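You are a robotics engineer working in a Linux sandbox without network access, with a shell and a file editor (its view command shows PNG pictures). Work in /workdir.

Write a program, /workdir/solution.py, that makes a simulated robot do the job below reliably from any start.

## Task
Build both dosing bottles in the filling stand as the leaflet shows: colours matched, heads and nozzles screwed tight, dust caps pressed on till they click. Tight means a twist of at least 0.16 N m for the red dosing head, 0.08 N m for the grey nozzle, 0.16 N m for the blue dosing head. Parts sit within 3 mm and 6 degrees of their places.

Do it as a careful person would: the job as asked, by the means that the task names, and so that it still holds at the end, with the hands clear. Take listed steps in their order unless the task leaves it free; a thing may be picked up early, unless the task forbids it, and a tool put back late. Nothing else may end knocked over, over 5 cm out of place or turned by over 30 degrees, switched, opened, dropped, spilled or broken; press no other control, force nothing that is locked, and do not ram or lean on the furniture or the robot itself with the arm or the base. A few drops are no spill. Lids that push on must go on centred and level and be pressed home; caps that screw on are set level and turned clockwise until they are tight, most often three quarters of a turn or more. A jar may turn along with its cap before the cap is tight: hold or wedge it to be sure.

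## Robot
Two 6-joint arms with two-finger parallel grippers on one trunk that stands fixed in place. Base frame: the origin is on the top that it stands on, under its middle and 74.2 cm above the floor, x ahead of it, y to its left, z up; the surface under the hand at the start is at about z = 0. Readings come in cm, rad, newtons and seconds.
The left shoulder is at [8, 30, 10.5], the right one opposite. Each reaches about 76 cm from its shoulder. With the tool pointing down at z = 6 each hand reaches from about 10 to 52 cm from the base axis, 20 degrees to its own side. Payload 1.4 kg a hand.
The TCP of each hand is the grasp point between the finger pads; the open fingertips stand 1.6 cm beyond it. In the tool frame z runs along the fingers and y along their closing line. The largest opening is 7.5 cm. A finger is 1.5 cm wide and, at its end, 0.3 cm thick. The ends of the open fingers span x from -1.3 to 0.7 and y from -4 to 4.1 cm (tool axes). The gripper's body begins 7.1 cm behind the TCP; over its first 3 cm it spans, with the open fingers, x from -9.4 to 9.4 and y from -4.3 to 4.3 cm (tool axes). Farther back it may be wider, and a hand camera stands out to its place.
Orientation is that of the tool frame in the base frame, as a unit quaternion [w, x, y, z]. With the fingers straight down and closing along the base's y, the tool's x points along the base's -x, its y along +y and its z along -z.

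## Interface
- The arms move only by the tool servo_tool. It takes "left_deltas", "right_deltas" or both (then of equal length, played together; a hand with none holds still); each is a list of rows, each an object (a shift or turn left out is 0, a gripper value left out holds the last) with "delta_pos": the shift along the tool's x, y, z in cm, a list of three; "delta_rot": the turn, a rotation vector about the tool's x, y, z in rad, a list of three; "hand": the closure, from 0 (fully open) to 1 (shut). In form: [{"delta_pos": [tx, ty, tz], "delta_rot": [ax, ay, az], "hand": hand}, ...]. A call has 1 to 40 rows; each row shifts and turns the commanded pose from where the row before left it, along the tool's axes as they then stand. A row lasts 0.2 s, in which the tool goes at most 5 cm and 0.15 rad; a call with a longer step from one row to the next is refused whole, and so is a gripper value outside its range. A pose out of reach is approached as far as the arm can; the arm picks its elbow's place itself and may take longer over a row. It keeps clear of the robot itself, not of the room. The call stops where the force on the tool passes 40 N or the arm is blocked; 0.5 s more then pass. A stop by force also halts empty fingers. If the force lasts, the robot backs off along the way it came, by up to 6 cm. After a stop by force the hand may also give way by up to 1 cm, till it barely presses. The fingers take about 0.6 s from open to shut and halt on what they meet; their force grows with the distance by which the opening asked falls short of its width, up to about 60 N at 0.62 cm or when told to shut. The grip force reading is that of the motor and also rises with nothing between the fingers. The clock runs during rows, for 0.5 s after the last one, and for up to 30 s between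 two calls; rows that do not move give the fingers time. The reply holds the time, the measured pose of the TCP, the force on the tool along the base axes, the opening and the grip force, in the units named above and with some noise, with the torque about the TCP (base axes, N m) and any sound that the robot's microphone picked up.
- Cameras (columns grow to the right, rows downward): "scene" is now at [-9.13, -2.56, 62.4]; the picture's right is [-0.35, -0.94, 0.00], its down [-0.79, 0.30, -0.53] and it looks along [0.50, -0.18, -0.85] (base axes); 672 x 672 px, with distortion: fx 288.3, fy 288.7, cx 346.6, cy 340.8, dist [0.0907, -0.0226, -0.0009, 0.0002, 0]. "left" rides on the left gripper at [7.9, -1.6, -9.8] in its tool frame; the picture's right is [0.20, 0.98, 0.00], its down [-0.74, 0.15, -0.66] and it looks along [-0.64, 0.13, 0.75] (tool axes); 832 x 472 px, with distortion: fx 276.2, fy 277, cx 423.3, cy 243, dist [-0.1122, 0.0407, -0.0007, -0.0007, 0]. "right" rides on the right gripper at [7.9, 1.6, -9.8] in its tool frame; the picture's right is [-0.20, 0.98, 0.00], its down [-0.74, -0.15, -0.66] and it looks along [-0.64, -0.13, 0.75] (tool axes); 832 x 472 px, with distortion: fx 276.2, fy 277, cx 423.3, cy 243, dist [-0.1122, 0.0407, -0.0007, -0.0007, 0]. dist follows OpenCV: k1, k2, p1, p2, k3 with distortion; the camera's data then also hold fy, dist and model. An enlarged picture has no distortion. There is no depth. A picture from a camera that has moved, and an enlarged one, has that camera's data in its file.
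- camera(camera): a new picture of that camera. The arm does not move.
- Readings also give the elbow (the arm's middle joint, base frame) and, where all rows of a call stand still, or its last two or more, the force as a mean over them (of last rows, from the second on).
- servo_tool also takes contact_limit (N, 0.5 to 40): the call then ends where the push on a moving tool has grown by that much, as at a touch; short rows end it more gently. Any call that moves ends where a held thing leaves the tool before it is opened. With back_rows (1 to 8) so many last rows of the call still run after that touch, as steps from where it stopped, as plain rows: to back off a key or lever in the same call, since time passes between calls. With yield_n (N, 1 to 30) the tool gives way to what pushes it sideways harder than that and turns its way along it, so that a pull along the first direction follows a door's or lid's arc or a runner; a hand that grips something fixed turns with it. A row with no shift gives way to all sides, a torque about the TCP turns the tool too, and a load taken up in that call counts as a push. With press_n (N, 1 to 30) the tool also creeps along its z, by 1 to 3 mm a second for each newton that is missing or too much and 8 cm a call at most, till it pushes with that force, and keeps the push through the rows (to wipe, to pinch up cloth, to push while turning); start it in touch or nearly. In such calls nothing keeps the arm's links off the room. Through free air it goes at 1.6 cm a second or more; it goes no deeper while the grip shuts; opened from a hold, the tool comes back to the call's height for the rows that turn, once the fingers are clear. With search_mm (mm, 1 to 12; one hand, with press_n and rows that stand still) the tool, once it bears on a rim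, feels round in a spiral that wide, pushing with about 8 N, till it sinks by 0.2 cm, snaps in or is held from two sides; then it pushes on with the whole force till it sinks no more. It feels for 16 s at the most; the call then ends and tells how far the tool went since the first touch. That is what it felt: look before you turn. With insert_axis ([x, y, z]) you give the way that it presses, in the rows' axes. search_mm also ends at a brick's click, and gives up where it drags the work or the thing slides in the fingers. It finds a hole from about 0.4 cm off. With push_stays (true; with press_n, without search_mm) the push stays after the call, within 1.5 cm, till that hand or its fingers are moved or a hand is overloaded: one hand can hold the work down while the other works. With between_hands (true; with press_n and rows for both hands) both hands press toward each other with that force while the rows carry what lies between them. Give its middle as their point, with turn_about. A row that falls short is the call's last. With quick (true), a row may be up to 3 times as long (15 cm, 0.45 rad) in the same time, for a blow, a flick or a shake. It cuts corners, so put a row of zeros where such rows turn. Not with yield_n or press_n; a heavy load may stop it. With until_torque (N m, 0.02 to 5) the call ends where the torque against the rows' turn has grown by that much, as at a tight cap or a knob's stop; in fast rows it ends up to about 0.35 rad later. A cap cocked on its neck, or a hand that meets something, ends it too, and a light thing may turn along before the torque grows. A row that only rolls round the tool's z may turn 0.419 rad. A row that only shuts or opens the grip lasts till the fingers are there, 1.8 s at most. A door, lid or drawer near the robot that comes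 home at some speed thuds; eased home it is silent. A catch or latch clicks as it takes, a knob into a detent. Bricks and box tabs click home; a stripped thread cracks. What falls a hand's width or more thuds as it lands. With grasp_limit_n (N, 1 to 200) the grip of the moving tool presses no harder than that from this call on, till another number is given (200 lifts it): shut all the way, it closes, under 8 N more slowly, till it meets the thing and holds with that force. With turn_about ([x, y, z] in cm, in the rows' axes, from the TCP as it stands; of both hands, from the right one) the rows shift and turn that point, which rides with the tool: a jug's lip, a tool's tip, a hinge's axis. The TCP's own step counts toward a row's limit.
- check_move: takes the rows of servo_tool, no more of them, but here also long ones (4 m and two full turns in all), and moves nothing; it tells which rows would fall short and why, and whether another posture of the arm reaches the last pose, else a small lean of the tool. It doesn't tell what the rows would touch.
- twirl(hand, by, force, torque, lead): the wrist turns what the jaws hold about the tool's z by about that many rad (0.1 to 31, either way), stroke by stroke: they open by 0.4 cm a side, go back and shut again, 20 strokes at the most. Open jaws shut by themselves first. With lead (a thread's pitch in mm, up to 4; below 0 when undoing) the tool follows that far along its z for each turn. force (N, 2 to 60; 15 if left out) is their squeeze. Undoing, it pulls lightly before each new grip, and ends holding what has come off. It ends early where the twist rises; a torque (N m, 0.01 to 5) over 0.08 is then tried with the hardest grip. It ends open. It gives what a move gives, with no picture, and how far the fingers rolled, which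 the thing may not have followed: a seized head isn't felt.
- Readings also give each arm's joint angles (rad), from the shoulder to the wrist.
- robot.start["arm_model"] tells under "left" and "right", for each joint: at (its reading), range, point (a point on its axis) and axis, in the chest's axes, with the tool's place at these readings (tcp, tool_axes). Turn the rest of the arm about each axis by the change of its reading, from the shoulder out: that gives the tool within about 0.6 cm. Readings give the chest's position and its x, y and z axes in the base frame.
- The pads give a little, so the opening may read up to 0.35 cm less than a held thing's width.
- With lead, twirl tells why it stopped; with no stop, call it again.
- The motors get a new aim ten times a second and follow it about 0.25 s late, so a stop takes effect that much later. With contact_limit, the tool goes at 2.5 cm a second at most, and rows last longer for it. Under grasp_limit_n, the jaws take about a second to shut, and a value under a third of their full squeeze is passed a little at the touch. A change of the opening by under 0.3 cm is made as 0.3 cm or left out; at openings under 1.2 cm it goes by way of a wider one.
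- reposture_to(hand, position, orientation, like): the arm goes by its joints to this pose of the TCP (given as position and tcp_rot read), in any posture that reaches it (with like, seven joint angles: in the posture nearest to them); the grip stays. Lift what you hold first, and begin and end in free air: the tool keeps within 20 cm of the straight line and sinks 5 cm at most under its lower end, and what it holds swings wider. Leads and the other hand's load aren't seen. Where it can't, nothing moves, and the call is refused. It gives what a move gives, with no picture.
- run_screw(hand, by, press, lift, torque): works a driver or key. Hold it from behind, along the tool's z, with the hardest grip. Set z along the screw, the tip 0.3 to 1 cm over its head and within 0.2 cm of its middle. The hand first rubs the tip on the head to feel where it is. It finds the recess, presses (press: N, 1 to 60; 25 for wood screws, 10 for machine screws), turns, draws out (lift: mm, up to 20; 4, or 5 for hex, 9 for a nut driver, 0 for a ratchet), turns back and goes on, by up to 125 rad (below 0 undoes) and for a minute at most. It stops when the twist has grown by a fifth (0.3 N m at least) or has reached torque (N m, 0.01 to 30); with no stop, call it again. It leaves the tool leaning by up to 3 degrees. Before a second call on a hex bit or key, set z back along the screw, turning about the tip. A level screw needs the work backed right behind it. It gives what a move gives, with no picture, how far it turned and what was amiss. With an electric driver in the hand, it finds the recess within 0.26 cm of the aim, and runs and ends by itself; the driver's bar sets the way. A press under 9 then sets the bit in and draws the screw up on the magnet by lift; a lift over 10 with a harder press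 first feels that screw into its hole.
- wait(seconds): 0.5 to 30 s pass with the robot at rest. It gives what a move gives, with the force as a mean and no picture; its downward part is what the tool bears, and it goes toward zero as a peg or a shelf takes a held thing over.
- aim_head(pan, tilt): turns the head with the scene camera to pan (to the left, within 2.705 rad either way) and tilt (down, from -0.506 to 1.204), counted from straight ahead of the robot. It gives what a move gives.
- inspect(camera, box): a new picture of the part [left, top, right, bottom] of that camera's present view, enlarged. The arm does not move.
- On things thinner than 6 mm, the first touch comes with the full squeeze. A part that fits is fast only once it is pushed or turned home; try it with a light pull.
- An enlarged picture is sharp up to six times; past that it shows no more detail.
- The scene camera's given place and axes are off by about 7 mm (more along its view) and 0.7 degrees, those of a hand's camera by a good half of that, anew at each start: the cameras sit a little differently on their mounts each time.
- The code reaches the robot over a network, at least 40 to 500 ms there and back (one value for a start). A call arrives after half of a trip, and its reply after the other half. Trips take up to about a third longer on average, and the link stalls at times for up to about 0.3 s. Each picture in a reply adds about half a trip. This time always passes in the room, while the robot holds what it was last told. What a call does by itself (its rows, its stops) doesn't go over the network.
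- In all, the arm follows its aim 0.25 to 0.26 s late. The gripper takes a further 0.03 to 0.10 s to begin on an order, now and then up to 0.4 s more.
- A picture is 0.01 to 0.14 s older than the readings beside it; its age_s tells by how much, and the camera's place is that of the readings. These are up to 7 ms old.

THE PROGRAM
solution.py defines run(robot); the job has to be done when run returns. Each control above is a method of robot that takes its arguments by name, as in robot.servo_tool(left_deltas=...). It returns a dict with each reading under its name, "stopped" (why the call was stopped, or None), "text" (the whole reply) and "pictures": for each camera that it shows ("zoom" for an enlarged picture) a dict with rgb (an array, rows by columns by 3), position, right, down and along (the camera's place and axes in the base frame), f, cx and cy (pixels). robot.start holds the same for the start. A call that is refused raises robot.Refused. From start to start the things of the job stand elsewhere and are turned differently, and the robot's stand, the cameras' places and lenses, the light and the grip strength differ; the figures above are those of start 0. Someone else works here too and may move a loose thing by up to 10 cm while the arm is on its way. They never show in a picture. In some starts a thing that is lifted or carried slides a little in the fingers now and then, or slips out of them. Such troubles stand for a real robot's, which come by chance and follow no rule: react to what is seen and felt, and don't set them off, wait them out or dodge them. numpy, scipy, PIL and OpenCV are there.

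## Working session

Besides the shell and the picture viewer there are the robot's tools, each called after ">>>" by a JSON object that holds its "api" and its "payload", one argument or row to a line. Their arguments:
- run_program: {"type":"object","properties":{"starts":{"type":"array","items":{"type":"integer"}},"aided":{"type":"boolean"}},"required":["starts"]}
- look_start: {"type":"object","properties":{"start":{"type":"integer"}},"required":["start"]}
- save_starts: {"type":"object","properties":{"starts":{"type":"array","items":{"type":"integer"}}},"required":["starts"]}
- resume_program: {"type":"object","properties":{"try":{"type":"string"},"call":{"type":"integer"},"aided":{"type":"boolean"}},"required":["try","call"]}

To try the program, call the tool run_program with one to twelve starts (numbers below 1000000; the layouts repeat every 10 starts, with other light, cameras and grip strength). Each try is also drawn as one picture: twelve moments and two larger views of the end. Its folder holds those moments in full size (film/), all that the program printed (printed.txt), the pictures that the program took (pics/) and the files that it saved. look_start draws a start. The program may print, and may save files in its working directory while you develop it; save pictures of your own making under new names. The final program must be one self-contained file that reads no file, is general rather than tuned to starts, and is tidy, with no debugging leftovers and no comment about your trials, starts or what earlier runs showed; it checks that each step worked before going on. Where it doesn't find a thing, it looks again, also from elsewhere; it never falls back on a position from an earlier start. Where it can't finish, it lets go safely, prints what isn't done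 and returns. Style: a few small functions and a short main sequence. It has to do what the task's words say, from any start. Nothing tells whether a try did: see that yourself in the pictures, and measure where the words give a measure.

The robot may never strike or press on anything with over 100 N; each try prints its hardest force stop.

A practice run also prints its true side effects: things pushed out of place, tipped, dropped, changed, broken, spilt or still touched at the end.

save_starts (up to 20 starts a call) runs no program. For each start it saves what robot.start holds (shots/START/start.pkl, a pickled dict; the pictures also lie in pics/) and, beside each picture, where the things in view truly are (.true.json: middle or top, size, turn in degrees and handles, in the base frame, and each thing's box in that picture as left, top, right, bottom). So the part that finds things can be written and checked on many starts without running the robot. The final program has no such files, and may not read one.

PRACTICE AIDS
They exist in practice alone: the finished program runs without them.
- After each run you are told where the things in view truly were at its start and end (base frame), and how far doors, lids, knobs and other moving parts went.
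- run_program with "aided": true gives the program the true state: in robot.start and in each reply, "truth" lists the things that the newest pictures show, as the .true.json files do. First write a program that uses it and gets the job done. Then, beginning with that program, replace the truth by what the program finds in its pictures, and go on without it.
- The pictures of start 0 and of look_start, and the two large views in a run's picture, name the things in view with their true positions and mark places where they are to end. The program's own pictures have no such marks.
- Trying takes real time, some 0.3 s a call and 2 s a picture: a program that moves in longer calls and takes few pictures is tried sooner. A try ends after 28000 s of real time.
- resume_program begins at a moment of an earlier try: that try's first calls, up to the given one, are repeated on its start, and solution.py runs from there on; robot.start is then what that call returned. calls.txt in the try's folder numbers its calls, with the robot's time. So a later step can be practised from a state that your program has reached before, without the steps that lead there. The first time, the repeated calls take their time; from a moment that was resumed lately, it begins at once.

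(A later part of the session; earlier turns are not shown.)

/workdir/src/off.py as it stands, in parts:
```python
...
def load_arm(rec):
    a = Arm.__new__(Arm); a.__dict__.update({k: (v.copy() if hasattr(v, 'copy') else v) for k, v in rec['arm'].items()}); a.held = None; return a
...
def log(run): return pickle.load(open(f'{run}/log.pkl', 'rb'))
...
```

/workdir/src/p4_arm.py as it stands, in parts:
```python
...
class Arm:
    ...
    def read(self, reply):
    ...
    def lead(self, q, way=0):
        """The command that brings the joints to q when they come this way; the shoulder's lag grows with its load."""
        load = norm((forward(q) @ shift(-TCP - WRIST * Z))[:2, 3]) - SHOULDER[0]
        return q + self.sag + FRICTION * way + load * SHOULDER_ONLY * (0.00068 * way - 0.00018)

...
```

```bash
cd /workdir; for r in 035_start23 035_start25; do grep -e RESTING -e ' dip ' -e is_seated -e '!!' runs/$r/log.txt | sed 's/| bottle d.*; /| /' | cut -c1-150; done; awk '/mount red collar/{f=1} f' runs/035_start23/log.txt | sed 's/| bottle d.*collar d/| collar d/' | cut -c1-250 | head -50
```

```text
 124  233.2    dip foot [ 23.42 -32.99   2.21] tcp [ 23.65 -33.07   6.86] F [-0.6  0.8 -1.9] Mz 0.03 open 3.86
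 127  235.4 RESTING bottle out/side/up [-0.08 -0.    0.13] Fz 3.7 bottle d[ 0.04 -0.03] z0.8 t1 y-155.0
 132  239.4    is_seated True | bottle d[-0.06 -0.04] z0.8 t0 y-155.0
 177  296.5    dip foot [ 18.25 -42.73   2.78] tcp [ 18.6  -42.97   7.3 ] F [-3.3  0.9  9.2] Mz 0.02 open 3.87
 187  305.3    dip foot [ 18.38 -42.83   2.77] tcp [ 18.69 -43.1    7.3 ] F [-1.   1.6  8.7] Mz 0.04 open 3.87
 199  316.2    dip foot [ 18.14 -42.69   2.1 ] tcp [ 18.37 -42.89   6.54] F [-0.5  0.4 -0.3] Mz 0.00 open 3.87
 202  318.4 RESTING bottle out/side/up [-0.12  0.02  0.1 ] Fz 4.5 bottle d[-0.04  0.03] z0.8 t1 y-74.0
 207  322.5    is_seated True | bottle d[-0.04  0.03] z0.8 t0 y-74.0
 250  377.3    dip foot [ 23.51 -32.99   9.45] tcp [ 23.72 -33.06  12.65] F [-0.7  0.3 -0.3] Mz -0.01 open 1.28
 253  378.9 RESTING guide out/side/up [ 0.05 -0.05 -0.09] Fz 3.8  guide d[-0.06 -0.04] z9.0 t0 y-135.0
 258  383.0    is_seated True | guide d[-0.06 -0.04] z9.0 t0 y-135.0
 298  432.3    dip foot [ 18.07 -42.82   9.52] tcp [ 18.21 -42.96  12.64] F [0.  0.2 0.4] Mz -0.02 open 1.25
 301  433.9 RESTING guide out/side/up [ 0.02 -0.03 -0.04] Fz 4.7  guide d[-0.04  0.03] z9.0 t0 y-73.0
 306  438.0    is_seated True | guide d[-0.04  0.03] z9.0 t0 y-73.0
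 351  495.6    dip foot [ 23.58 -33.01  10.78] tcp [ 23.87 -33.06  15.26] F [ 0.3  0.  -0.2] Mz -0.01 open 1.06
 354  498.4 RESTING pin out/side/up [-0.02 -0.   -0.04] Fz 2.9  pin d[-0.06 -0.04] z8.6 t0 y-147.0
 359  502.7    is_seated True | pin d[-0.06 -0.04] z8.6 t0 y-147.0
 399  553.0    dip foot [ 18.12 -42.84  10.64] tcp [ 18.4  -43.06  15.18] F [0.4 0.  0.3] Mz 0.00 open 1.07
 402  555.6 RESTING pin out/side/up [ 0.03  0.01 -0.04] Fz 3.1  pin d[-0.04  0.03] z8.6 t0 y-78.0
 407  560.0    is_seated True | pin d[-0.04  0.03] z8.6 t0 y-78.0
 455  621.7    dip foot [ 23.54 -32.94   9.82] tcp [ 23.62 -32.96  12.1 ] F [ 0.4  0.6 -0.3] Mz -0.03 open 3.47
 458  623.3 RESTING head out/side/up [ 0.05 -0.02 -0.04] Fz 4.2  head d[-0.16 -0.04] z9.4 t1 y57.0
 515  751.7    is_seated True | head d[ 0.04 -0.03] z8.8 t0 y-70.0
 562  815.8    dip foot [ 18.2  -42.73   9.7 ] tcp [ 18.29 -42.79  11.81] F [0.3 0.1 0.9] Mz 0.02 open 3.47
 565  817.1 RESTING head out/side/up [ 0.01 -0.02  0.03] Fz 4.3  head d[-0.25  0.12] z9.4 t1 y104.0
 638  960.7    is_seated True | head d[ 0.06 -0.06] z8.8 t0 y-29.0
 714 1057.4    dip foot [ 23.8  -33.54  12.53] tcp [ 23.17 -34.06  14.69] F [-2.9  0.9  7.5] Mz -0.07 open 3.71
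 743 1086.5    dip foot [ 23.85 -33.6   12.53] tcp [ 23.2  -34.05  14.76] F [-1.1  1.   7. ] Mz -0.02 open 3.71
 772 1115.3    dip foot [ 23.59 -33.39  12.55] tcp [ 22.94 -33.86  14.78] F [-0.9 -0.1  6. ] Mz -0.02 open 3.71
 801 1144.7    dip foot [ 23.92 -33.51  12.36] tcp [ 23.29 -34.11  14.6 ] F [-1.2  0.1  6.6] Mz 0.02 open 3.71
 831 1176.5    dip foot [ 23.54 -33.46  12.48] tcp [ 22.69 -34.27  14.55] F [0.  2.  3.9] Mz -0.01 open 3.71
 831 1176.5 !! TROUBLE in insert the collar does not go into its place
 831 1176.5 !! TROUBLE in mount the collar does not go into its place
 126  255.3    dip foot [ 24.41 -24.66   2.25] tcp [ 24.78 -24.62   6.75] F [ 0.9 -0.7 -0.9] Mz 0.01 open 3.88
 129  257.7 RESTING bottle out/side/up [-0.09 -0.    0.14] Fz 4.2 bottle d[-0.19  0.04] z0.8 t1 y-145.0
 134  262.4    is_seated True | bottle d[-0.09  0.04] z0.8 t0 y-145.0
 176  324.0    dip foot [ 23.18 -35.7    2.2 ] tcp [ 23.39 -35.75   6.79] F [-0.7 -0.1 -0.8] Mz 0.01 open 3.88
 179  326.3 RESTING bottle out/side/up [-0.07 -0.04  0.08] Fz 4.6 bottle d[-0.01 -0.03] z0.8 t0 y-49.0
 184  331.2    is_seated True | bottle d[-0.01 -0.03] z0.8 t0 y-49.0
   !! call 192 right hand out of reach, approached as far as the arm can row 2 (row 2: the arm would meet the robot's body; short by 0.3 cm and 0.0 ra
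 192  345.4 !! TROUBLE in glide the right arm stopped short (out of reach)
 225  394.3    dip foot [ 24.58 -24.62   9.53] tcp [ 24.7  -24.6   12.74] F [0.6 0.4 0.1] Mz -0.01 open 1.26
 228  396.0 RESTING guide out/side/up [-0.01 -0.02 -0.05] Fz 3.0  guide d[-0.19  0.04] z9.0 t0 y-150.0
 233  400.9    is_seated True | guide d[-0.19  0.04] z9.0 t0 y-150.0
 272  457.1    dip foot [ 23.21 -35.61   9.39] tcp [ 23.42 -35.69  12.57] F [-0.4 -0.5 -1.2] Mz 0.04 open 1.22
 275  458.8 RESTING guide out/side/up [-0.01  0.03 -0.07] Fz 2.8  guide d[-0.01  0.07] z9.0 t0 y-48.0
 280  463.8    is_seated True | guide d[-0.01  0.07] z9.0 t0 y-48.0
 322  524.5    dip foot [ 24.63 -24.59  10.61] tcp [ 24.79 -24.55  15.17] F [-0.7 -1.2  0. ] Mz 0.02 open 1.05
 325  527.2 RESTING pin out/side/up [0.01 0.   0.  ] Fz 3.1  pin d[-0.19  0.04] z8.6 t0 y-143.0
 330  532.4    is_seated True | pin d[-0.19  0.04] z8.6 t0 y-143.0
 377  597.4    dip foot [ 23.22 -35.74  10.63] tcp [ 23.5  -35.82  15.16] F [-0.5 -0.7  0.2] Mz 0.01 open 1.09
 380  600.1 RESTING pin out/side/up [-0.04  0.01 -0.05] Fz 4.8  pin d[-0.11  0.07] z8.6 t0 y-54.0
 385  605.0    is_seated True | pin d[-0.11  0.07] z8.6 t0 y-54.0
 434  675.0    dip foot [ 24.6  -24.69   9.73] tcp [ 24.8  -24.67  12.06] F [ 0.1  0.3 -0.5] Mz 0.02 open 3.47
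 437  676.5 RESTING head out/side/up [ 0.03 -0.01 -0.01] Fz 3.2  head d[-0.2  -0.06] z9.4 t1 y49.0
 510  843.0    is_seated True | head d[-0.09  0.04] z8.8 t0 y-163.0
 552  904.7    dip foot [ 23.24 -35.7    9.86] tcp [ 23.34 -35.71  12.07] F [-1.4  0.2 -0.4] Mz 0.02 open 3.50
 555  906.4 RESTING head out/side/up [ 0.01 -0.02 -0.05] Fz 4.4  head d[-0.11  0.07] z9.4 t1 y111.0
 670 1109.4    is_seated True | head d[-0.01 -0.03] z8.8 t0 y-62.0
 729 1195.4    dip foot [ 24.83 -24.42  12.41] tcp [ 24.54 -24.05  14.13] F [0.1 0.2 5.7] Mz 0.01 open 3.74
 759 1231.3    dip foot [ 24.86 -24.    12.31] tcp [ 24.34 -23.66  13.89] F [-0.3 -0.3  6. ] Mz 0.03 open 3.74
 789 1267.6    dip foot [ 24.88 -23.98  12.57] tcp [ 24.33 -23.71  14.16] F [-0.4 -1.5  5.2] Mz 0.03 open 3.74
 818 1300.5    dip foot [ 24.95 -24.09  12.33] tcp [ 24.43 -23.81  13.91] F [-0.9 -1.1  4.1] Mz 0.01 open 3.74
 848 1336.6    dip foot [ 24.69 -24.12  12.36] tcp [ 24.1  -23.82  13.87] F [ 0.3 -1.3  2.2] Mz -0.01 open 3.74
 849 1339.2 !! TROUBLE in insert the collar does not go into its place
 849 1339.2 !! TROUBLE in mount the collar does not go into its place
 654  985.1 >> mount red collar
 654  985.1 >> pick red collar
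 655  985.1    choose_grip [0.18 0.  ]
 656  994.2    glide  miss [-0.23 -0.54  0.15] tcp [11.63 -3.62  8.12] F [0.2 0.9 1.5] Mz -0.04 open 6.27
 658  994.2 fit collar 0.73 [ 0.02  0.19 -0.03] [-0.1 -0. ] | fingers 0.97 cam [-0.003  0.061 -0.058 -0.001  0.001  0.001]
 658  994.2    sight True [11.67 -3.08  0.37] tcp [11.63 -3.62  8.21] F [0.2 0.9 1.5] Mz -0.04 open 6.27 | collar d[ 0.03 -0.16] z0.4 t0 y-84.0
 659  996.0    glide  miss [-0.15 -0.05  0.5 ] tcp [11.52 -3.13  7.71] F [0.4 0.1 1.2] Mz 0.03 open 6.27
 660  998.8    glide  miss [-0.21 -0.5   0.18] tcp [11.47 -3.59  2.9 ] F [0.2 0.  0.7] Mz -0.01 open 6.27
 662  998.8 fit collar 0.78 [ 0.06  0.1  -0.02] [ 0.1 -0. ] | fingers 0.76 cam [ 0.003  0.032 -0.037 -0.     0.     0.   ]
 662  998.8    sight True [11.73 -3.08  0.36] tcp [11.46 -3.59  2.89] F [0.2 0.  0.7] Mz -0.01 open 6.27 | collar d[-0.03 -0.16] z0.4 t0 y-84.0
 663 1001.0    glide  miss [-0.13 -0.12  0.6 ] tcp [11.6 -3.2  2.8] F [-0.7 -0.5  0.4] Mz 0.00 open 6.27
 681 1018.5    settle miss [-0.05 -0.1   0.26]
 682 1020.5    grip tcp [11.66 -3.25  2.61] F [ 1.9  1.2 -0.8] Mz -0.01 open 3.87
 683 1022.3    glide  miss [-0.26 -0.79 -0.23] tcp [11.4  -4.04  4.38] F [ 1.  -0.9 -0.4] Mz 0.01 open 3.87 foot 2.13
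 683 1022.3 >> insert red collar
 685 1029.4    glide  miss [ 0.03 -0.42 -0.35] tcp [ 23.41 -33.37  17.9 ] F [0.8 0.  0.4] Mz -0.04 open 3.71 foot 15.65
 686 1030.6    glide  miss [-0.05 -0.13 -0.17] tcp [ 23.32 -33.07  17.58] F [ 1.1 -0.1  1.2] Mz -0.01 open 3.71 foot 15.32
 688 1030.6 fit collar 0.55 [0.33 0.01 0.1 ] [-0.1 -0.1] | head* 0.58 [-0.    0.01  0.01] [-0.4 -0.4] | stand 0.51 | head* 0.66 [ 0.05  0.11 -0.  ] [-0.3 -0.2] | fingers 0.95 cam [-0.024 -0.044  0.009  0.001 -0.    -0.002]
 688 1030.6 fit collar 0.59 [ 0.46 -0.01 -0.01] [-0.6 -0.4] | head* 0.58 [-0.    0.01  0.01] [-0.4 -0.4] | stand 0.51 | head* 0.66 [ 0.05  0.11 -0.  ] [-0.3 -0.2] | fingers 0.96 cam [-0.024 -0.044  0.009  0.001 -0.    -0.002]
 688 1030.6    look_at_stack held [ 0.191  0.004  2.208 -0.006  0.321  0.01 ] foot-axis [ 0.22 -0.16 15.32] | collar d[ 0.15 -0.22] z15.3 t1 y-152.0; head d[ 0.04 -0.03] z8.8 t0 y-70.0
 689 1032.8    glide  miss [-0.06 -0.24 -0.13] tcp [ 23.14 -33.13  16.83] F [ 1.9 -1.3  1.5] Mz -0.03 open 3.71 foot 14.67
 690 1034.8    glide  miss [-0.03 -0.2  -0.11] tcp [ 23.15 -33.1   15.11] F [ 1.4 -1.   1.2] Mz 0.00 open 3.71 foot 12.95
 692 1034.8 fit collar 0.66 [ 0.08 -0.01 -0.07] [-0.3 -0.2] | head* 0.61 [-0.03  0.03  0.02] [-0.3 -0.3] | stand 0.79 | head* 0.69 [ 0.04  0.09 -0.  ] [-0.2 -0.2] | fingers 0.95 cam [-0.007 -0.025  0.001  0.    -0.    -0.   ]
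 692 1034.8 fit collar 0.65 [ 0.11 -0.02 -0.1 ] [-0.5 -0.4] | head* 0.62 [-0.03  0.03  0.02] [-0.3 -0.3] | stand 0.79 | head* 0.69 [ 0.04  0.09 -0.  ] [-0.2 -0.2] | fingers 0.95 cam [-0.007 -0.025  0.001  0.    -0.    -0.   ]
 692 1034.8    look_at_stack held [ 0.136 -0.018  2.3   -0.001  0.318  0.009] foot-axis [ 0.13 -0.2  12.89] | collar d[ 0.01 -0.24] z13.0 t1 y-151.0; head d[ 0.   -0.04] z8.8 t0 y-70.0
 713 1056.2    settle miss [-0.09 -0.61  0.11]
 714 1057.4    dip foot [ 23.8  -33.54  12.53] tcp [ 23.17 -34.06  14.69] F [-2.9  0.9  7.5] Mz -0.07 open 3.71
 715 1059.8    glide  miss [-0.15 -0.22 -0.32] tcp [ 22.97 -33.1   17.43] F [-0.7 -0.1 -1.8] Mz 0.04 open 3.71 foot 15.20
 717 1059.8 fit collar 0.62 [ 0.01 -0.01 -0.03] [-0.2 -1.4] | head* 0.61 [-0.01 -0.02  0.  ] [-0.6 -0.2] | stand 1.00 | head* 0.64 [ 0.06  0.07 -0.01] [-0.3 -0.3] | fingers 0.92 cam [-0.009 -0.04   0.017  0.001 -0.001  0.001]
 717 1059.8 fit collar 0.62 [ 0.02 -0.01 -0.04] [-0.3 -1.6] | head* 0.61 [-0.01 -0.02  0.  ] [-0.6 -0.2] | stand 1.00 | head* 0.64 [ 0.06  0.07 -0.01] [-0.3 -0.2] | fingers 0.90 cam [-0.009 -0.037  0.015  0.001 -0.001  0.001]
 717 1059.8    look_at_stack held [ 0.09  -0.031  2.345  0.002  0.293  0.009] foot-axis [ 0.05 -0.22 15.13] | collar d[-0.23 -0.17] z15.3 t1 y-152.0; head d[ 0.06 -0.05] z8.8 t0 y-70.0
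 718 1062.0    glide  miss [-0.06 -0.21  0.06] tcp [ 23.07 -33.11  17.14] F [-0.9 -0.4 -0.3] Mz 0.04 open 3.71 foot 14.87
 719 1064.0    glide  miss [-0.05 -0.23 -0.13] tcp [ 23.07 -33.12  15.2 ] F [ 1.6 -0.3  2.1] Mz 0.02 open 3.71 foot 12.92
 721 1064.0 fit collar 0.57 [ 0.   -0.   -0.02] [-0.1 -0.3] | head* 0.57 [-0.02  0.02  0.02] [-0.4 -0.3] | stand 0.72 | head* 0.65 [ 0.05  0.09 -0.  ] [-0.3 -0.2] | fingers 0.85 cam [ 0.024 -0.035 -0.007 -0.     0.     0.   ]
 721 1064.0 fit collar 0.60 [ 0.    0.   -0.02] [-0.2 -0.3] | head* 0.58 [-0.02  0.02  0.01] [-0.4 -0.3] | stand 0.72 | head* 0.65 [ 0.05  0.09 -0.  ] [-0.3 -0.2] | fingers 0.86 cam [ 0.024 -0.034 -0.007 -0.     0.     0.   ]
 721 1064.0    look_at_stack held [ 0.082 -0.036  2.363  0.005  0.287  0.008] foot-axis [ 0.05 -0.18 12.91] | collar d[-0.18 -0.15] z13.0 t1 y-152.0; head d[ 0.02 -0.03] z8.8 t0 y-70.0
 742 1085.3    settle miss [-0.05 -0.58  0.14]
 743 1086.5    dip foot [ 23.85 -33.6   12.53] tcp [ 23.2  -34.05  14.76] F [-1.1  1.   7. ] Mz -0.02 open 3.71
 744 1088.9    glide  miss [-0.19 -0.3  -0.47] tcp [ 23.07 -33.19  17.33] F [-0.7 -0.4 -2.5] Mz 0.05 open 3.71 foot 15.04
 746 1088.9 fit collar 0.62 [ 0.01  0.   -0.  ] [-0.1  0.1] | head* 0.60 [ 0.   -0.03  0.  ] [-0.7 -0.3] | stand 0.46 | head* 0.65 [ 0.06  0.09 -0.  ] [-0.3 -0.3] | fingers 0.95 cam [-0.003 -0.017 -0.002  0.001  0.    -0.001]
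 746 1088.9 fit collar 0.60 [ 0.01  0.   -0.  ] [-0.2  0.1] | head* 0.60 [ 0.   -0.03  0.  ] [-0.7 -0.3] | stand 0.46 | head* 0.65 [ 0.06  0.09 -0.  ] [-0.3 -0.3] | fingers 0.95 cam [-0.003 -0.017 -0.002  0.001  0.    -0.001]
 746 1088.9    look_at_stack held [ 0.078 -0.037  2.365  0.006  0.288  0.008] foot-axis [ 0.11 -0.31 15.04] | collar d[-0.12 -0.25] z15.2 t1 y-152.0; head d[ 0.07 -0.04] z8.8 t0 y-70.0
 747 1090.9    glide  miss [-0.27 -0.25 -0.23] tcp [ 22.85 -33.15  16.86] F [ 0.6 -0.4  2.3] Mz 0.03 open 3.71 foot 14.57
 748 1092.7    glide  miss [-0.17 -0.28 -0.07] tcp [ 22.93 -33.18  15.27] F [ 0.6 -0.5  1.3] Mz 0.05 open 3.71 foot 12.98
 750 1092.7 fit collar 0.58 [-0.   -0.   -0.01] [-0.1 -0.3] | head* 0.55 [-0.02  0.01  0.02] [-0.5 -0.2] | stand 0.74 | head* 0.63 [ 0.04  0.1  -0.01] [-0.2 -0.1] | fingers 0.92 cam [-0.003 -0.025  0.001 -0.    -0.001 -0.   ]
 750 1092.7 fit collar 0.60 [-0.   -0.   -0.01] [-0.2 -0.3] | head* 0.55 [-0.02  0.01  0.02] [-0.5 -0.2] | stand 0.74 | head* 0.63 [ 0.04  0.1  -0.01] [-0.2 -0.1] | fingers 0.92 cam [-0.003 -0.025  0.001 -0.    -0.001 -0.   ]
 750 1092.7    look_at_stack held [ 0.072 -0.045  2.372  0.009  0.283  0.008] foot-axis [-0.05 -0.3  12.95] | collar d[-0.26 -0.26] z13.1 t1 y-152.0; head d[ 0.03 -0.04] z8.8 t0 y-70.0
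 771 1114.1    settle miss [-0.1  -0.29  0.2 ]
 772 1115.3    dip foot [ 23.59 -33.39  12.55] tcp [ 22.94 -33.86  14.78] F [-0.9 -0.1  6. ] Mz -0.02 open 3.71
 773 1117.7    glide  miss [-0.15 -0.47 -0.16] tcp [ 22.86 -33.34  17.66] F [-1.3  0.7 -1.8] Mz 0.03 open 3.71 foot 15.36
```

```bash
cd /workdir && for r in 029_start20 030_start23 033_start23 034_start23 035_start23 035_start25; do echo $r; ls -l --time-style=full-iso runs/$r | awk '{print $7,$9}' | cut -c1-8,19- | tr '\n' ' '; echo; ls runs/$r/pics/*.png | wc -l; done; ls -l --time-style=full-iso runs/035_start23/pics/*.png | awk '{print $7,$9}' | sort | awk 'NR%15==1' | cut -c1-8,19-; head -5 runs/035_start23/calls.txt; awk '{print $4}' runs/035_start23/calls.txt | sort | uniq -c; nproc; uptime
```

```text
029_start20
  00:00:00 calls.txt 00:53:56 film 00:00:00 film.png 00:53:44 log.pkl 00:53:44 log.txt 00:53:44 pics 00:50:36 printed.txt 00:50:35 solution.py 
27
030_start23
  00:00:00 calls.txt 01:21:17 film 00:00:00 film.png 01:20:47 log.pkl 01:20:47 log.txt 01:20:25 pics 01:20:47 printed.txt 01:12:14 solution.py 
63
033_start23
  00:00:00 calls.txt 01:45:29 film 00:00:00 film.png 01:45:01 log.pkl 01:45:01 log.txt 01:45:01 pics 01:45:01 printed.txt 01:39:54 solution.py 
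35
034_start23
  00:00:00 calls.txt 02:10:20 film 00:00:00 film.png 02:09:12 log.pkl 02:09:12 log.txt 02:08:57 pics 02:09:12 printed.txt 01:46:22 solution.py 
177
035_start23
  00:00:00 calls.txt 02:53:47 film 00:00:00 film.png 02:52:28 log.pkl 02:52:28 log.txt 02:51:42 pics 02:52:28 printed.txt 02:19:48 solution.py 
201
035_start25
  00:00:00 calls.txt 02:57:11 film 00:00:00 film.png 02:55:30 log.pkl 02:55:30 log.txt 02:54:54 pics 02:55:30 printed.txt 02:19:48 solution.py 
195
00:00:00 runs/035_start23/pics/000_left.png
00:00:00 runs/035_start23/pics/052_right.png
00:00:00 runs/035_start23/pics/123_zoom.png
00:00:00 runs/035_start23/pics/175_right.png
00:00:00 runs/035_start23/pics/226_zoom.png
00:00:00 runs/035_start23/pics/276_right.png
00:00:00 runs/035_start23/pics/318_zoom.png
00:00:00 runs/035_start23/pics/364_right.png
00:00:00 runs/035_start23/pics/410_zoom.png
00:00:00 runs/035_start23/pics/454_right.png
00:00:00 runs/035_start23/pics/503_zoom.png
00:00:00 runs/035_start23/pics/604_right.png
00:00:00 runs/035_start23/pics/716_zoom.png
00:00:00 runs/035_start23/pics/834_right.png
1 0.8 s reposture_to
2 2.4 s servo_tool
3 8.4 s servo_tool
4 9.2 s reposture_to
5 10.8 s servo_tool
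    112 camera
     63 check_move
     86 inspect
      2 reposture_to
    568 servo_tool
2
 02:57:44 up  4:18,  0 users,  load average: 0.08, 0.06, 0.08
```

```bash
cd /workdir && awk '$1>=556 && $1<=662' runs/035_start23/log.txt | grep -e glide -e settle -e '>>' | cut -c1-130; echo; awk '$1>=553 && $1<=730' runs/035_start25/log.txt | grep -e glide -e settle -e '>>' | cut -c1-130
```

```text
 561  814.6    settle miss [ 0.02  0.03 -0.06]
 563  817.1    glide  miss [-0.11  0.07  0.28] tcp [ 18.04 -42.72  11.55] F [ 1.9 -0.3  4.3] Mz -0.07 open 3.47 foot 9.44
 567  820.2 >> screw blue head
 569  824.7    glide  miss [ 0.04  0.05 -0.01] tcp [ 18.23 -42.73  11.59] F [ 1.  -1.3  0.9] Mz -0.04 open 5.89
 572  827.5    settle miss [ 0.09 -0.06  0.02]
 574  832.5    glide 9 miss [ 0.13 -0.05 -0.09] tcp [ 18.31 -42.82  11.53] F [-1.1  1.   7.2] Mz 0.08 open 3.50
 575  835.5    glide 9 miss [ 0.04 -0.21 -0.06] tcp [ 18.22 -42.98  11.47] F [-0.9  1.   8.2] Mz 0.07 open 3.50
 576  838.3    glide 9 miss [-0.06 -0.16 -0.05] tcp [ 18.12 -42.93  11.43] F [ 1.3 -0.8 10.1] Mz 0.05 open 3.50
 577  841.1    glide 9 miss [-0.07 -0.17 -0.05] tcp [ 18.11 -42.94  11.37] F [ 0.3 -0.8  9.8] Mz 0.07 open 3.50
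 580  850.7    glide  miss [ 0.1  -0.16 -0.13] tcp [ 18.29 -42.93  11.29] F [ 1.  -1.5  0.9] Mz 0.01 open 5.90
 582  852.5    settle miss [-0.02 -0.05 -0.14]
 584  857.5    glide 9 miss [-0.01 -0.05 -0.07] tcp [ 18.17 -42.83  11.21] F [-1.4  1.3  8.8] Mz 0.07 open 3.44
 585  860.5    glide 9 miss [-0.02 -0.08 -0.03] tcp [ 18.16 -42.85  11.18] F [-0.1  1.8  8.9] Mz 0.07 open 3.44
 586  863.2    glide 9 miss [ 0.02 -0.06 -0.08] tcp [ 18.2  -42.83  11.11] F [ 0.2 -0.2 10.7] Mz 0.05 open 3.44
 587  866.0    glide 9 miss [ 0.03 -0.01 -0.05] tcp [ 18.21 -42.78  11.05] F [0.7 0.2 9.6] Mz 0.05 open 3.44
 590  875.9    glide  miss [ 0.01 -0.16 -0.15] tcp [ 18.2  -42.93  11.09] F [ 1.9  0.1 -0.1] Mz -0.02 open 5.94
 593  878.6    settle miss [ 0.04 -0.09 -0.14]
 595  883.6    glide 9 miss [ 0.08 -0.08 -0.05] tcp [ 18.26 -42.86  11.06] F [-1.5  1.6  8.3] Mz 0.09 open 3.46
 596  886.6    glide 9 miss [ 0.03 -0.11 -0.06] tcp [ 18.22 -42.88  11.  ] F [-1.7  2.4  9.9] Mz 0.05 open 3.46
 597  889.4    glide 9 miss [-0.02 -0.09 -0.04] tcp [ 18.17 -42.86  10.96] F [1.5 1.1 9.8] Mz 0.10 open 3.46
 598  892.2    glide 9 miss [-0.02 -0.06 -0.05] tcp [ 18.17 -42.84  10.91] F [-0.6 -0.8 10.3] Mz 0.06 open 3.46
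 601  901.8    glide  miss [-0.06 -0.21 -0.19] tcp [ 18.12 -42.98  10.87] F [ 0.7 -1.2  0.7] Mz -0.03 open 5.86
 615  915.4    settle miss [-0.04 -0.24 -0.04]
 617  920.4    glide 9 miss [-0.03 -0.08 -0.02] tcp [ 18.15 -42.85  11.01] F [0.  1.4 9.5] Mz 0.06 open 3.50
 618  923.4    glide 9 miss [-0.04 -0.13 -0.04] tcp [ 18.15 -42.9   10.97] F [-2.3  1.9 10.8] Mz 0.04 open 3.50
 619  926.2    glide 9 miss [-0.08 -0.1  -0.07] tcp [ 18.1  -42.87  10.91] F [ 0.5  0.2 10.7] Mz 0.06 open 3.50
 620  929.0    glide 9 miss [-0.05 -0.08 -0.05] tcp [ 18.14 -42.85  10.86] F [ 0.8 -1.  10.4] Mz 0.06 open 3.50
 623  938.8    glide  miss [ 0.02 -0.29 -0.16] tcp [ 18.21 -43.07  10.84] F [ 0.6 -0.9  0.5] Mz 0.01 open 5.90
 628  943.6    settle miss [-0.08 -0.26 -0.09]
 630  948.6    glide 9 miss [-0.17 -0.08 -0.05] tcp [ 18.01 -42.85  10.88] F [-2.2  2.2  9.8] Mz 0.18 open 3.50
 631  951.6    glide 13 miss [-0.21 -0.02 -0.05] tcp [ 17.98 -42.79  10.83] F [-1.1  1.2 11.9] Mz 0.25 open 3.50
 632  954.4    glide 17 miss [-0.16  0.13 -0.04] tcp [ 18.02 -42.64  10.79] F [ 0.4  0.5 18.1] Mz 0.33 open 3.50
 633  957.2    glide 17 miss [-0.04  0.13  0.  ] tcp [ 18.15 -42.64  10.79] F [-0.3 -1.  18.6] Mz 0.35 open 3.49
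 636  960.7    glide  miss [-0.14 -0.05 -0.04] tcp [ 18.02 -42.73  10.86] F [ 0.   1.3 -0.1] Mz -0.01 open 5.89
 638  960.7 >> photos
 641  971.8    glide  miss [ 0.15 -0.37 -0.21] tcp [ 17.47 -43.31  17.36] F [ 0.2 -0.6  1.2] Mz -0.03 open 7.49
 642  973.2    glide  miss [ 0.14 -0.37 -0.2 ] tcp [ 17.45 -43.31  15.87] F [-0.5 -2.1  1.5] Mz 0.05 open 7.49
 646  977.9    glide  miss [-0.27 -0.26 -0.35] tcp [ 15.77 -41.2   18.48] F [-1.1 -0.6  0.4] Mz 0.05 open 7.49
 647  979.3    glide  miss [ 0.16 -0.51 -0.25] tcp [ 16.2  -41.44  17.07] F [-0.4 -0.9  0.8] Mz 0.03 open 7.49
 651  983.7    glide  miss [ 0.02 -0.18 -0.45] tcp [ 18.24 -42.06  17.12] F [-2.2  1.5 -1.3] Mz 0.04 open 7.49
 652  985.1    glide  miss [ 0.1  -0.22 -0.27] tcp [ 18.32 -42.11  15.8 ] F [ 1.  -0.6  0.9] Mz 0.03 open 7.49
 654  985.1 >> mount red collar
 654  985.1 >> pick red collar
 656  994.2    glide  miss [-0.23 -0.54  0.15] tcp [11.63 -3.62  8.12] F [0.2 0.9 1.5] Mz -0.04 open 6.27
 659  996.0    glide  miss [-0.15 -0.05  0.5 ] tcp [11.52 -3.13  7.71] F [0.4 0.1 1.2] Mz 0.03 open 6.27
 660  998.8    glide  miss [-0.21 -0.5   0.18] tcp [11.47 -3.59  2.9 ] F [0.2 0.  0.7] Mz -0.01 open 6.27

 553  906.4    glide  miss [-0.08  0.09  0.21] tcp [ 23.13 -35.66  11.6 ] F [ 1.6 -0.7  4.4] Mz 0.03 open 3.50 foot 9.38
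 557  910.0 >> screw blue head
 559  914.8    glide  miss [-0.05  0.22 -0.02] tcp [ 23.19 -35.48  11.58] F [ 0.7 -0.7  0.9] Mz -0.02 open 5.88
 561  916.8    settle miss [-0.04  0.04  0.  ]
 563  922.1    glide 9 miss [-0.05  0.15 -0.1 ] tcp [ 23.19 -35.54  11.5 ] F [-0.6 -1.1  7.7] Mz 0.05 open 3.43
 564  925.2    glide 9 miss [-0.07  0.11 -0.04] tcp [ 23.17 -35.59  11.46] F [-2.3 -1.1  7.4] Mz 0.07 open 3.43
 565  928.2    glide 9 miss [-0.05  0.09 -0.03] tcp [ 23.19 -35.61  11.43] F [ 0.5 -2.5  9.7] Mz 0.04 open 3.43
 566  931.1    glide 9 miss [-0.09  0.06 -0.03] tcp [ 23.16 -35.64  11.4 ] F [ 1.7 -2.2  9.2] Mz 0.08 open 3.43
 569  941.1    glide  miss [-0.02  0.25  0.01] tcp [ 23.23 -35.44  11.43] F [ 1.2 -0.1  0.1] Mz -0.01 open 5.85
 580  953.4    settle miss [0.04 0.14 0.13]
 582  958.8    glide 9 miss [-0.44 -0.1  -0.04] tcp [ 22.81 -35.8   11.51] F [-1.6 -0.4  6.5] Mz 0.06 open 3.47
 583  962.0    glide 9 miss [-0.39  0.21 -0.05] tcp [ 22.85 -35.48  11.46] F [-1.   0.1  6.3] Mz 0.08 open 3.47
 584  964.9    glide 9 miss [-0.23  0.39 -0.  ] tcp [ 23.01 -35.31  11.46] F [ 0.6 -0.9  8.4] Mz 0.06 open 3.47
 585  967.8    glide 9 miss [-0.    0.31 -0.07] tcp [ 23.25 -35.39  11.39] F [ 0.5 -0.8  8.5] Mz 0.06 open 3.47
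 588  978.0    glide  miss [-0.03  0.43 -0.1 ] tcp [ 23.22 -35.27  11.14] F [ 1.  -0.3  1. ] Mz -0.05 open 5.88
 603  994.6    settle miss [0.03 0.17 0.19]
 605 1000.3    glide 9 miss [-0.69 -0.1  -0.01] tcp [ 22.55 -35.79  11.44] F [-0.7 -0.5  7.4] Mz 0.06 open 3.50
 606 1003.4    glide 9 miss [-0.56  0.42 -0.04] tcp [ 22.69 -35.28  11.39] F [-2.1  0.1  6.2] Mz 0.06 open 3.50
 607 1006.3    glide 9 miss [-0.28  0.59 -0.04] tcp [ 22.96 -35.1   11.35] F [ 0.8 -0.8  9.8] Mz 0.06 open 3.50
 608 1009.2    glide 9 miss [ 0.15  0.52 -0.08] tcp [ 23.4  -35.18  11.27] F [0.9 0.3 8.5] Mz 0.05 open 3.50
 611 1019.4    glide  miss [-0.05  0.4  -0.1 ] tcp [ 23.2  -35.3   10.96] F [ 0.9 -0.7 -0.3] Mz -0.02 open 5.88
 631 1041.5    settle miss [0.16 0.25 0.08]
 633 1047.5    glide 9 miss [-0.52  0.   -0.38] tcp [ 22.73 -35.69  10.78] F [-1.7 -2.   4.1] Mz 0.02 open 3.50
 634 1050.6    glide 9 miss [-0.51  0.36 -0.09] tcp [ 22.73 -35.33  10.7 ] F [-2.1 -0.8  7.3] Mz 0.01 open 3.50
 635 1053.5    glide 9 miss [-0.29  0.52 -0.04] tcp [ 22.96 -35.17  10.66] F [ 0.5 -0.6  8.5] Mz 0.06 open 3.50
 636 1056.5    glide 9 miss [ 0.04  0.42 -0.1 ] tcp [ 23.29 -35.27  10.56] F [ 1.3 -0.6  8.4] Mz 0.07 open 3.50
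 639 1066.7    glide  miss [ 0.03  0.33 -0.02] tcp [ 23.28 -35.37  10.98] F [ 0.7 -0.1  0.9] Mz -0.03 open 5.88
 660 1089.8    settle miss [0.14 0.29 1.3 ]
 662 1096.4    glide 9 miss [-0.36 -0.1  -0.15] tcp [ 22.88 -35.8   12.76] F [-1.  -0.4  6.2] Mz 0.17 open 2.58
 663 1099.7    glide 13 miss [-0.22  0.16 -0.03] tcp [ 23.02 -35.53  12.73] F [-1.9 -1.1  9.7] Mz 0.09 open 2.58
 664 1102.6    glide 13 miss [-0.2   0.18 -0.04] tcp [ 23.05 -35.51  12.69] F [ 1.9 -1.7 14.8] Mz 0.29 open 2.58
 665 1105.5    glide 13 miss [-0.14  0.24  0.01] tcp [ 23.11 -35.45  12.7 ] F [ 0.8 -2.  15.8] Mz 0.34 open 2.58
 668 1109.4    glide  miss [0.14 0.3  0.  ] tcp [ 23.52 -34.6   12.78] F [-0.6  0.2 -0.2] Mz 0.04 open 5.88
 670 1109.4 >> photos
 672 1117.7    glide  miss [ 0.3   0.4  -0.23] tcp [ 22.76 -35.72  17.34] F [ 0.8 -1.2  1.5] Mz -0.02 open 7.48
 673 1119.2    glide  miss [ 0.26  0.34 -0.04] tcp [ 22.73 -35.77  16.02] F [0.8 0.4 1.6] Mz -0.05 open 7.48
 677 1124.5    glide  miss [ 0.17  0.38 -0.12] tcp [ 20.83 -34.2   18.7 ] F [ 0.5 -1.   1.4] Mz 0.06 open 7.48
 678 1126.0    glide  miss [ 0.12  0.39 -0.21] tcp [ 20.77 -34.19  17.12] F [0.2 1.1 1.5] Mz -0.02 open 7.48
 682 1131.3    glide  miss [ 0.    0.56 -0.11] tcp [ 23.02 -34.28  17.46] F [-1.7  0.  -0.1] Mz 0.04 open 7.48
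 683 1132.8    glide  miss [ 0.12  0.34 -0.04] tcp [ 23.14 -34.5   16.03] F [0.9 1.  0.8] Mz -0.04 open 7.48
 685 1132.8 >> mount red collar
 685 1132.8 >> pick red collar
 687 1142.5    glide  miss [-0.22  0.28 -0.2 ] tcp [12.94  9.04  4.37] F [0.5 0.5 1.6] Mz -0.02 open 6.29
 690 1144.5    glide  miss [ 0.08  0.17 -0.27] tcp [13.25  8.78  3.97] F [0.4 2.4 0.1] Mz 0.03 open 6.29
 691 1146.3    glide  miss [0.05 0.29 0.24] tcp [13.21  8.91  2.97] F [ 0.  -0.4  0.8] Mz 0.00 open 6.29
 694 1148.9    glide  miss [ 0.01 -0.   -0.17] tcp [13.11  8.68  2.05] F [0.  0.5 2.9] Mz 0.04 open 6.29
 696 1150.9    settle miss [ 0.01 -0.   -0.12]
 698 1156.2    glide  miss [ 0.   -0.13 -0.55] tcp [13.1   8.57  3.54] F [ 0.3  0.9 -1.2] Mz -0.03 open 3.84 foot 1.82
 698 1156.2 >> insert red collar
 700 1163.1    glide  miss [ 0.    0.09 -0.04] tcp [ 24.64 -24.53  17.68] F [1.2 0.5 0.8] Mz 0.01 open 3.74 foot 15.96
 701 1164.4    glide  miss [0.24 0.26 0.05] tcp [ 24.88 -24.36  17.27] F [-0.1  0.1 -0.2] Mz -0.01 open 3.74 foot 15.55
 704 1167.4    glide  miss [ 0.25  0.21 -0.1 ] tcp [ 24.74 -24.37  16.42] F [1.1 0.9 1.1] Mz 0.00 open 3.74 foot 14.70
 705 1169.5    glide  miss [ 0.21  0.2  -0.21] tcp [ 24.67 -24.38  14.56] F [2.4 1.5 0.9] Mz 0.00 open 3.74 foot 12.84
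 728 1194.1    settle miss [-0.05  0.2   0.21]
 730 1197.9    glide  miss [ 0.59 -0.16  1.69] tcp [ 24.95 -24.78  14.06] F [-1.4  0.  16. ] Mz -0.03 open 3.74 foot 12.32
```

```bash
cd /workdir && python3 - <<'E'
exec(open('src/off.py').read())
for run in ('runs/035_start23','runs/035_start25'):
    print(run)
    for r in log(run):
        if 'things' not in r and r['n']>330 and r['n']<720:
            a=load_arm(r); print(r['n'],((a.command-a.lead(a.q,-a.slack))*1000).round(0),'sag',(a.sag*1000).round(0),'q',a.q.round(2))
E
```

```text
runs/035_start23
342 [ -1. -10.   8.  -4.   5.   7.] sag [ 0.  1.  6. -5.  0. -3.] q [-0.17 -0.25  1.85  1.4   0.01 -0.05]
346 [  4. -10.   8.  -5.  12.   3.] sag [ 0.  1.  6. -5.  0. -3.] q [-0.19 -0.25  1.89  1.37 -0.01 -0.06]
353 [  8.   1.   8. -11.  13.  21.] sag [ 0.  1.  6. -5.  0. -3.] q [-0.19 -0.28  2.03  1.25 -0.01 -0.06]
358 [  9.  10. -12.  10.  14.   6.] sag [ 0.  1.  6. -5.  0. -3.] q [-0.19 -0.28  2.03  1.25 -0.01 -0.06]
363 [13. -5.  3. -8. 17. 43.] sag [ 0.  1.  6. -6.  0. -3.] q [-0.24 -0.35  1.97  1.39 -0.23 -1.  ]
368 [ 22. -12.   5.  -4.  19.  19.] sag [ 0. -0.  7. -7.  0. -3.] q [-0.19 -0.74  2.18  1.16  0.   -0.06]
373 [ 7. -5.  6. -2. 10. 15.] sag [ 0. -0.  8. -7.  0. -3.] q [-0.12 -0.34  1.97  1.39  0.26  0.88]
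377 [  3. -62.  39.  -7.  -0.   6.] sag [ 0. -0.  8. -7.  0. -3.] q [-1.19  0.61  1.15  1.24  0.03 -0.04]
381 [  1.  -2.  15. -12.  14.  -6.] sag [ 0. -0.  9. -8.  0. -3.] q [-1.19  0.6   1.29  1.11  0.03 -0.04]
391 [  1. -11.  10.  -8.  13.   9.] sag [ 0. -0.  9. -8.  0. -3.] q [-0.74 -0.28  1.87  1.42  0.03 -0.04]
395 [ -9. -12.   6.  -6.  -2.  -5.] sag [ 0. -0.  9. -8.  0. -3.] q [-0.74 -0.29  1.92  1.39  0.05 -0.02]
401 [-1. -9. 13. -8.  7. 16.] sag [ 0. -0.  9. -8.  0. -3.] q [-0.73 -0.31  2.05  1.27  0.04 -0.02]
406 [ -3.  10. -16.  15.  -3.  -2.] sag [ 0. -0.  9. -8.  0. -3.] q [-0.73 -0.31  2.05  1.27  0.05 -0.02]
411 [ 6. -7.  3. -4. 12.  3.] sag [ 0. -0.  9. -9.  0. -3.] q [-0.81 -0.39  2.    1.4  -0.21 -0.97]
416 [  8. -13.  -1.  -2.  -0.   1.] sag [ 0. -1.  9. -9.  0. -3.] q [-0.73 -0.78  2.19  1.19  0.05 -0.02]
421 [ 7. -7. -3.  9.  4.  4.] sag [ 0. -1.  9. -8.  0. -3.] q [-0.68 -0.38  2.    1.39  0.27  0.91]
425 [ 5.  6.  5. -8.  7. 16.] sag [ 0. -1.  9. -8.  0. -3.] q [ 0.49 -0.26  2.16  1.09 -0.   -0.07]
429 [ -4.   7.   2.  -7.   1. -10.] sag [ 0. -0.  9. -9.  0. -3.] q [ 0.5  -0.21  2.37  0.83  0.   -0.05]
442 [11. -1.  7. -1.  4. 14.] sag [ 0. -0.  9. -9.  0. -3.] q [-0.18 -0.25  1.84  1.41  0.01 -0.07]
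446 [ 2. -7.  4. -2.  4.  2.] sag [ 0. -0. 10. -9.  0. -3.] q [-0.17 -0.27  2.03  1.25  0.01 -0.06]
457 [ 4. -1.  8. -9.  1.  7.] sag [ 0. -0. 10. -9.  0. -3.] q [-0.17 -0.28  2.08  1.2   0.01 -0.06]
514 [ 10.   5. -10. -14.  12. -12.] sag [ 0. -0. 10. -9.  0. -3.] q [-0.38 -0.25  2.11  1.31  0.02  1.17]
520 [  3. -10.   5.   0.  -0.   4.] sag [ 0. -0. 10. -9.  0. -2.] q [-0.23 -0.34  1.95  1.4  -0.22 -0.99]
525 [ 19. -12.   5.   1.  17.  14.] sag [ 0. -2. 11. -9.  0. -2.] q [-0.19 -0.74  2.16  1.17  0.   -0.06]
530 [10.  1.  1.  0.  7. 11.] sag [ 0. -2. 11. -9.  0. -2.] q [-0.12 -0.35  1.95  1.4   0.26  0.88]
534 [-0. -9. 35.  1.  4.  9.] sag [ 0. -2. 11. -9.  0. -2.] q [-0.99  0.23  1.65  1.13  0.07  0.19]
538 [-1. -1.  1. -1. 10.  9.] sag [ 0. -2. 11. -9.  0. -2.] q [-0.99  0.27  1.89  0.85  0.07  0.19]
550 [ 5. -9.  2. -3.  0. 24.] sag [ 0. -2. 11. -9.  0. -2.] q [-0.74 -0.29  1.87  1.43  0.04 -0.04]
554 [ 8. -5.  1.  2.  7.  5.] sag [ 0. -2. 12. -9.  0. -2.] q [-0.75 -0.31  2.07  1.25  0.03 -0.04]
564 [  3.  -2.  12. -18.  16.  11.] sag [ 0. -2. 12. -9.  0. -2.] q [-0.75 -0.32  2.12  1.21  0.03 -0.04]
637 [ 16.   9. -17.  12.  12.  28.] sag [ 0. -2. 12. -9.  0. -2.] q [-0.99 -0.29  2.14  1.32  0.01  1.12]
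643 [ 12. -18.   3.   4.  20.  33.] sag [ 0. -2. 12. -8.  0. -2.] q [-0.82 -0.38  1.98  1.41 -0.22 -0.99]
648 [ 36. -27.   1.  10.  25.  28.] sag [ 0. -2. 12. -7.  0. -2.] q [-0.76 -0.76  2.17  1.19  0.02 -0.05]
653 [ 12. -14.  -1.   8.   8.  16.] sag [ 0. -2. 12. -6.  0. -2.] q [-0.69 -0.37  1.98  1.41  0.27  0.9 ]
657 [-1. 32.  2.  6.  6. 13.] sag [ 0. -2. 12. -6.  0. -2.] q [ 1.23  0.03  1.94  1.   -0.01 -0.07]
661 [ -3.  28. -24.   3.  -1.   2.] sag [ 0. -1. 11. -5.  0. -2.] q [ 1.24  0.09  2.1   0.79 -0.   -0.05]
687 [17. -7. -2. -3. 11. 31.] sag [ 0. -1. 11. -5.  0. -2.] q [-0.17 -0.38  1.92  1.32  0.02 -0.06]
691 [17. -9.  2. -4. 25. 41.] sag [ 0. -1. 11. -6.  0. -2.] q [-0.17 -0.4   2.04  1.24  0.02 -0.06]
716 [ 17.  18. -13.   5.  12.  23.] sag [ 0. -1. 11. -6.  0. -2.] q [-0.18 -0.39  1.94  1.33  0.01 -0.07]
runs/035_start25
334 [-5. -5.  6. -0. -5. -3.] sag [ 0.  0.  1.  2.  0. -0.] q [ 0.21 -0.4   1.99  1.36 -0.26 -0.93]
339 [ 9. -4.  1. -2.  1.  3.] sag [ 0. -0.  1.  2.  0. -0.] q [ 0.26 -0.81  2.18  1.15 -0.03  0.01]
344 [-11.  -4.  -1.   2. -14.  -3.] sag [ 0. -0.  1.  2.  0. -0.] q [ 0.34 -0.4   1.99  1.35  0.22  0.96]
348 [ 1. -3. 43. -8. -2. -2.] sag [ 0. -0.  1.  2.  0. -0.] q [-1.08  0.28  1.6   1.04 -0.    0.03]
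352 [ 0.  8. -1. -2.  5.  0.] sag [ 0. -0.  1.  2.  0. -0.] q [-1.08  0.29  1.74  0.9  -0.    0.03]
364 [ -0. -12.  15.  -8.   0. -10.] sag [ 0. -0.  1.  2.  0. -0.] q [-0.34 -0.31  1.88  1.38 -0.01  0.03]
368 [-12.  -9.  11.  -6. -14. -18.] sag [ 0. -0.  1.  2.  0. -0.] q [-0.33 -0.32  1.92  1.34 -0.    0.04]
379 [-1.  3.  7. -9. -1.  7.] sag [ 0. -0.  1.  2.  0. -0.] q [-0.34 -0.35  2.07  1.22 -0.    0.03]
384 [ -2.  10. -14.  13.   2.  -3.] sag [ 0. -0.  1.  2.  0. -0.] q [-0.33 -0.35  2.07  1.22 -0.    0.04]
389 [-5. -3. -1.  1. 16. -5.] sag [ 0. -0.  1.  2.  0. -0.] q [-0.4  -0.42  2.    1.36 -0.26 -0.91]
394 [ 4. -5.  1. -5. -4.  5.] sag [ 0. -1.  1.  1.  0. -0.] q [-0.33 -0.82  2.18  1.16 -0.    0.03]
399 [ -4.  -5.   6.  -1.   2. -14.] sag [ 0. -1.  2.  1.  0. -0.] q [-0.27 -0.41  1.99  1.36  0.23  0.98]
403 [ 3.  5. -1.  4.  3.  7.] sag [ 0. -1.  2.  1.  0. -0.] q [ 1.03 -0.15  2.07  1.01 -0.04  0.  ]
407 [  2.   9.  -3.  -1.   1. -15.] sag [ 0.  0.  1.  1.  0. -0.] q [ 1.03 -0.1   2.27  0.76 -0.04  0.01]
416 [ 1. -0.  1. -4. -9. -1.] sag [ 0.  0.  1.  1.  0. -0.] q [ 0.27 -0.31  1.86  1.38 -0.02  0.02]
420 [15. -7.  6. -4. 10.  2.] sag [ 0.  0.  2.  0.  0. -0.] q [ 0.27 -0.32  2.05  1.21 -0.03  0.01]
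436 [  7.  -1.   9. -14.   5.   3.] sag [ 0.  0.  2.  0.  0. -0.] q [ 0.27 -0.33  2.11  1.17 -0.03  0.01]
509 [-10.  -7.  15. -14. -12. -11.] sag [ 0.  0.  2.  0.  0. -0.] q [ 0.28 -0.15  2.02  1.26 -0.03  0.01]
514 [ -6. -12.   8.   0.   2.   9.] sag [ 0.  0.  3.  0.  0. -0.] q [ 0.21 -0.39  1.97  1.37 -0.27 -0.93]
519 [-31. -14.   8.  -4. -35. -24.] sag [ 0.  0.  4. -0.  0. -0.] q [ 0.28 -0.79  2.15  1.16 -0.02  0.02]
524 [ -8. -24.   9.  -2. -11. -14.] sag [ 0.  0.  5. -0.  0. -0.] q [ 0.34 -0.38  1.96  1.37  0.22  0.96]
528 [-5.  7. -9.  4.  2. -2.] sag [ 0.  0.  5. -0.  0. -0.] q [-0.81 -0.07  2.01  1.   -0.01  0.03]
532 [-7.  5.  2. -7.  3.  1.] sag [ 0.  1.  6. -1.  0. -0.] q [-0.81 -0.01  2.19  0.76 -0.01  0.03]
544 [-8. -0. -5.  2. -4.  0.] sag [ 0.  1.  6. -1.  0. -0.] q [-0.32 -0.32  1.88  1.38  0.01  0.03]
548 [ 0. -5.  3. -5. 12. 14.] sag [ 0.  1.  6. -2.  0. -0.] q [-0.33 -0.34  2.07  1.22  0.01  0.03]
554 [ -5.  -0.   9. -13.  -2.   0.] sag [ 0.  1.  6. -2.  0. -0.] q [-0.33 -0.34  2.12  1.17  0.    0.03]
669 [-28.   1.   7. -12. -13. -22.] sag [ 0.  1.  6. -2.  0. -0.] q [-0.49 -0.32  2.07  1.36  0.01  1.26]
674 [-30.  -2.  -1.   7. -10. -21.] sag [ 0.  1.  6. -1.  0. -0.] q [-0.38 -0.42  1.98  1.37 -0.25 -0.89]
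679 [-44.  -1.  -6.   1. -40. -43.] sag [ 0.  1.  5. -1.  0. -0.] q [-0.28 -0.82  2.17  1.17  0.02  0.06]
684 [-19.   0.  -2.  -1.  -2. -13.] sag [-1.  1.  5. -1.  0. -0.] q [-0.25 -0.41  1.98  1.38  0.23  0.99]
688 [ -8. -18.  48.  -8.   2.  10.] sag [-1.  1.  5. -1.  0. -0.] q [ 1.46  0.45  1.55  0.93 -0.04  0.  ]
692 [ -7. -19.  14.  -6.  -7.  12.] sag [-1.  1.  6. -2.  0. -0.] q [ 1.45  0.45  1.61  0.86 -0.04  0.01]
702 [-18. -11.   9.   2.  -8. -17.] sag [-1.  1.  6. -2.  0. -0.] q [ 0.29 -0.29  1.86  1.37 -0.02  0.02]
706 [-25. -16.   2.   5.  -8. -25.] sag [-1.  1.  6. -1.  0. -0.] q [ 0.29 -0.31  1.98  1.27 -0.02  0.02]
```

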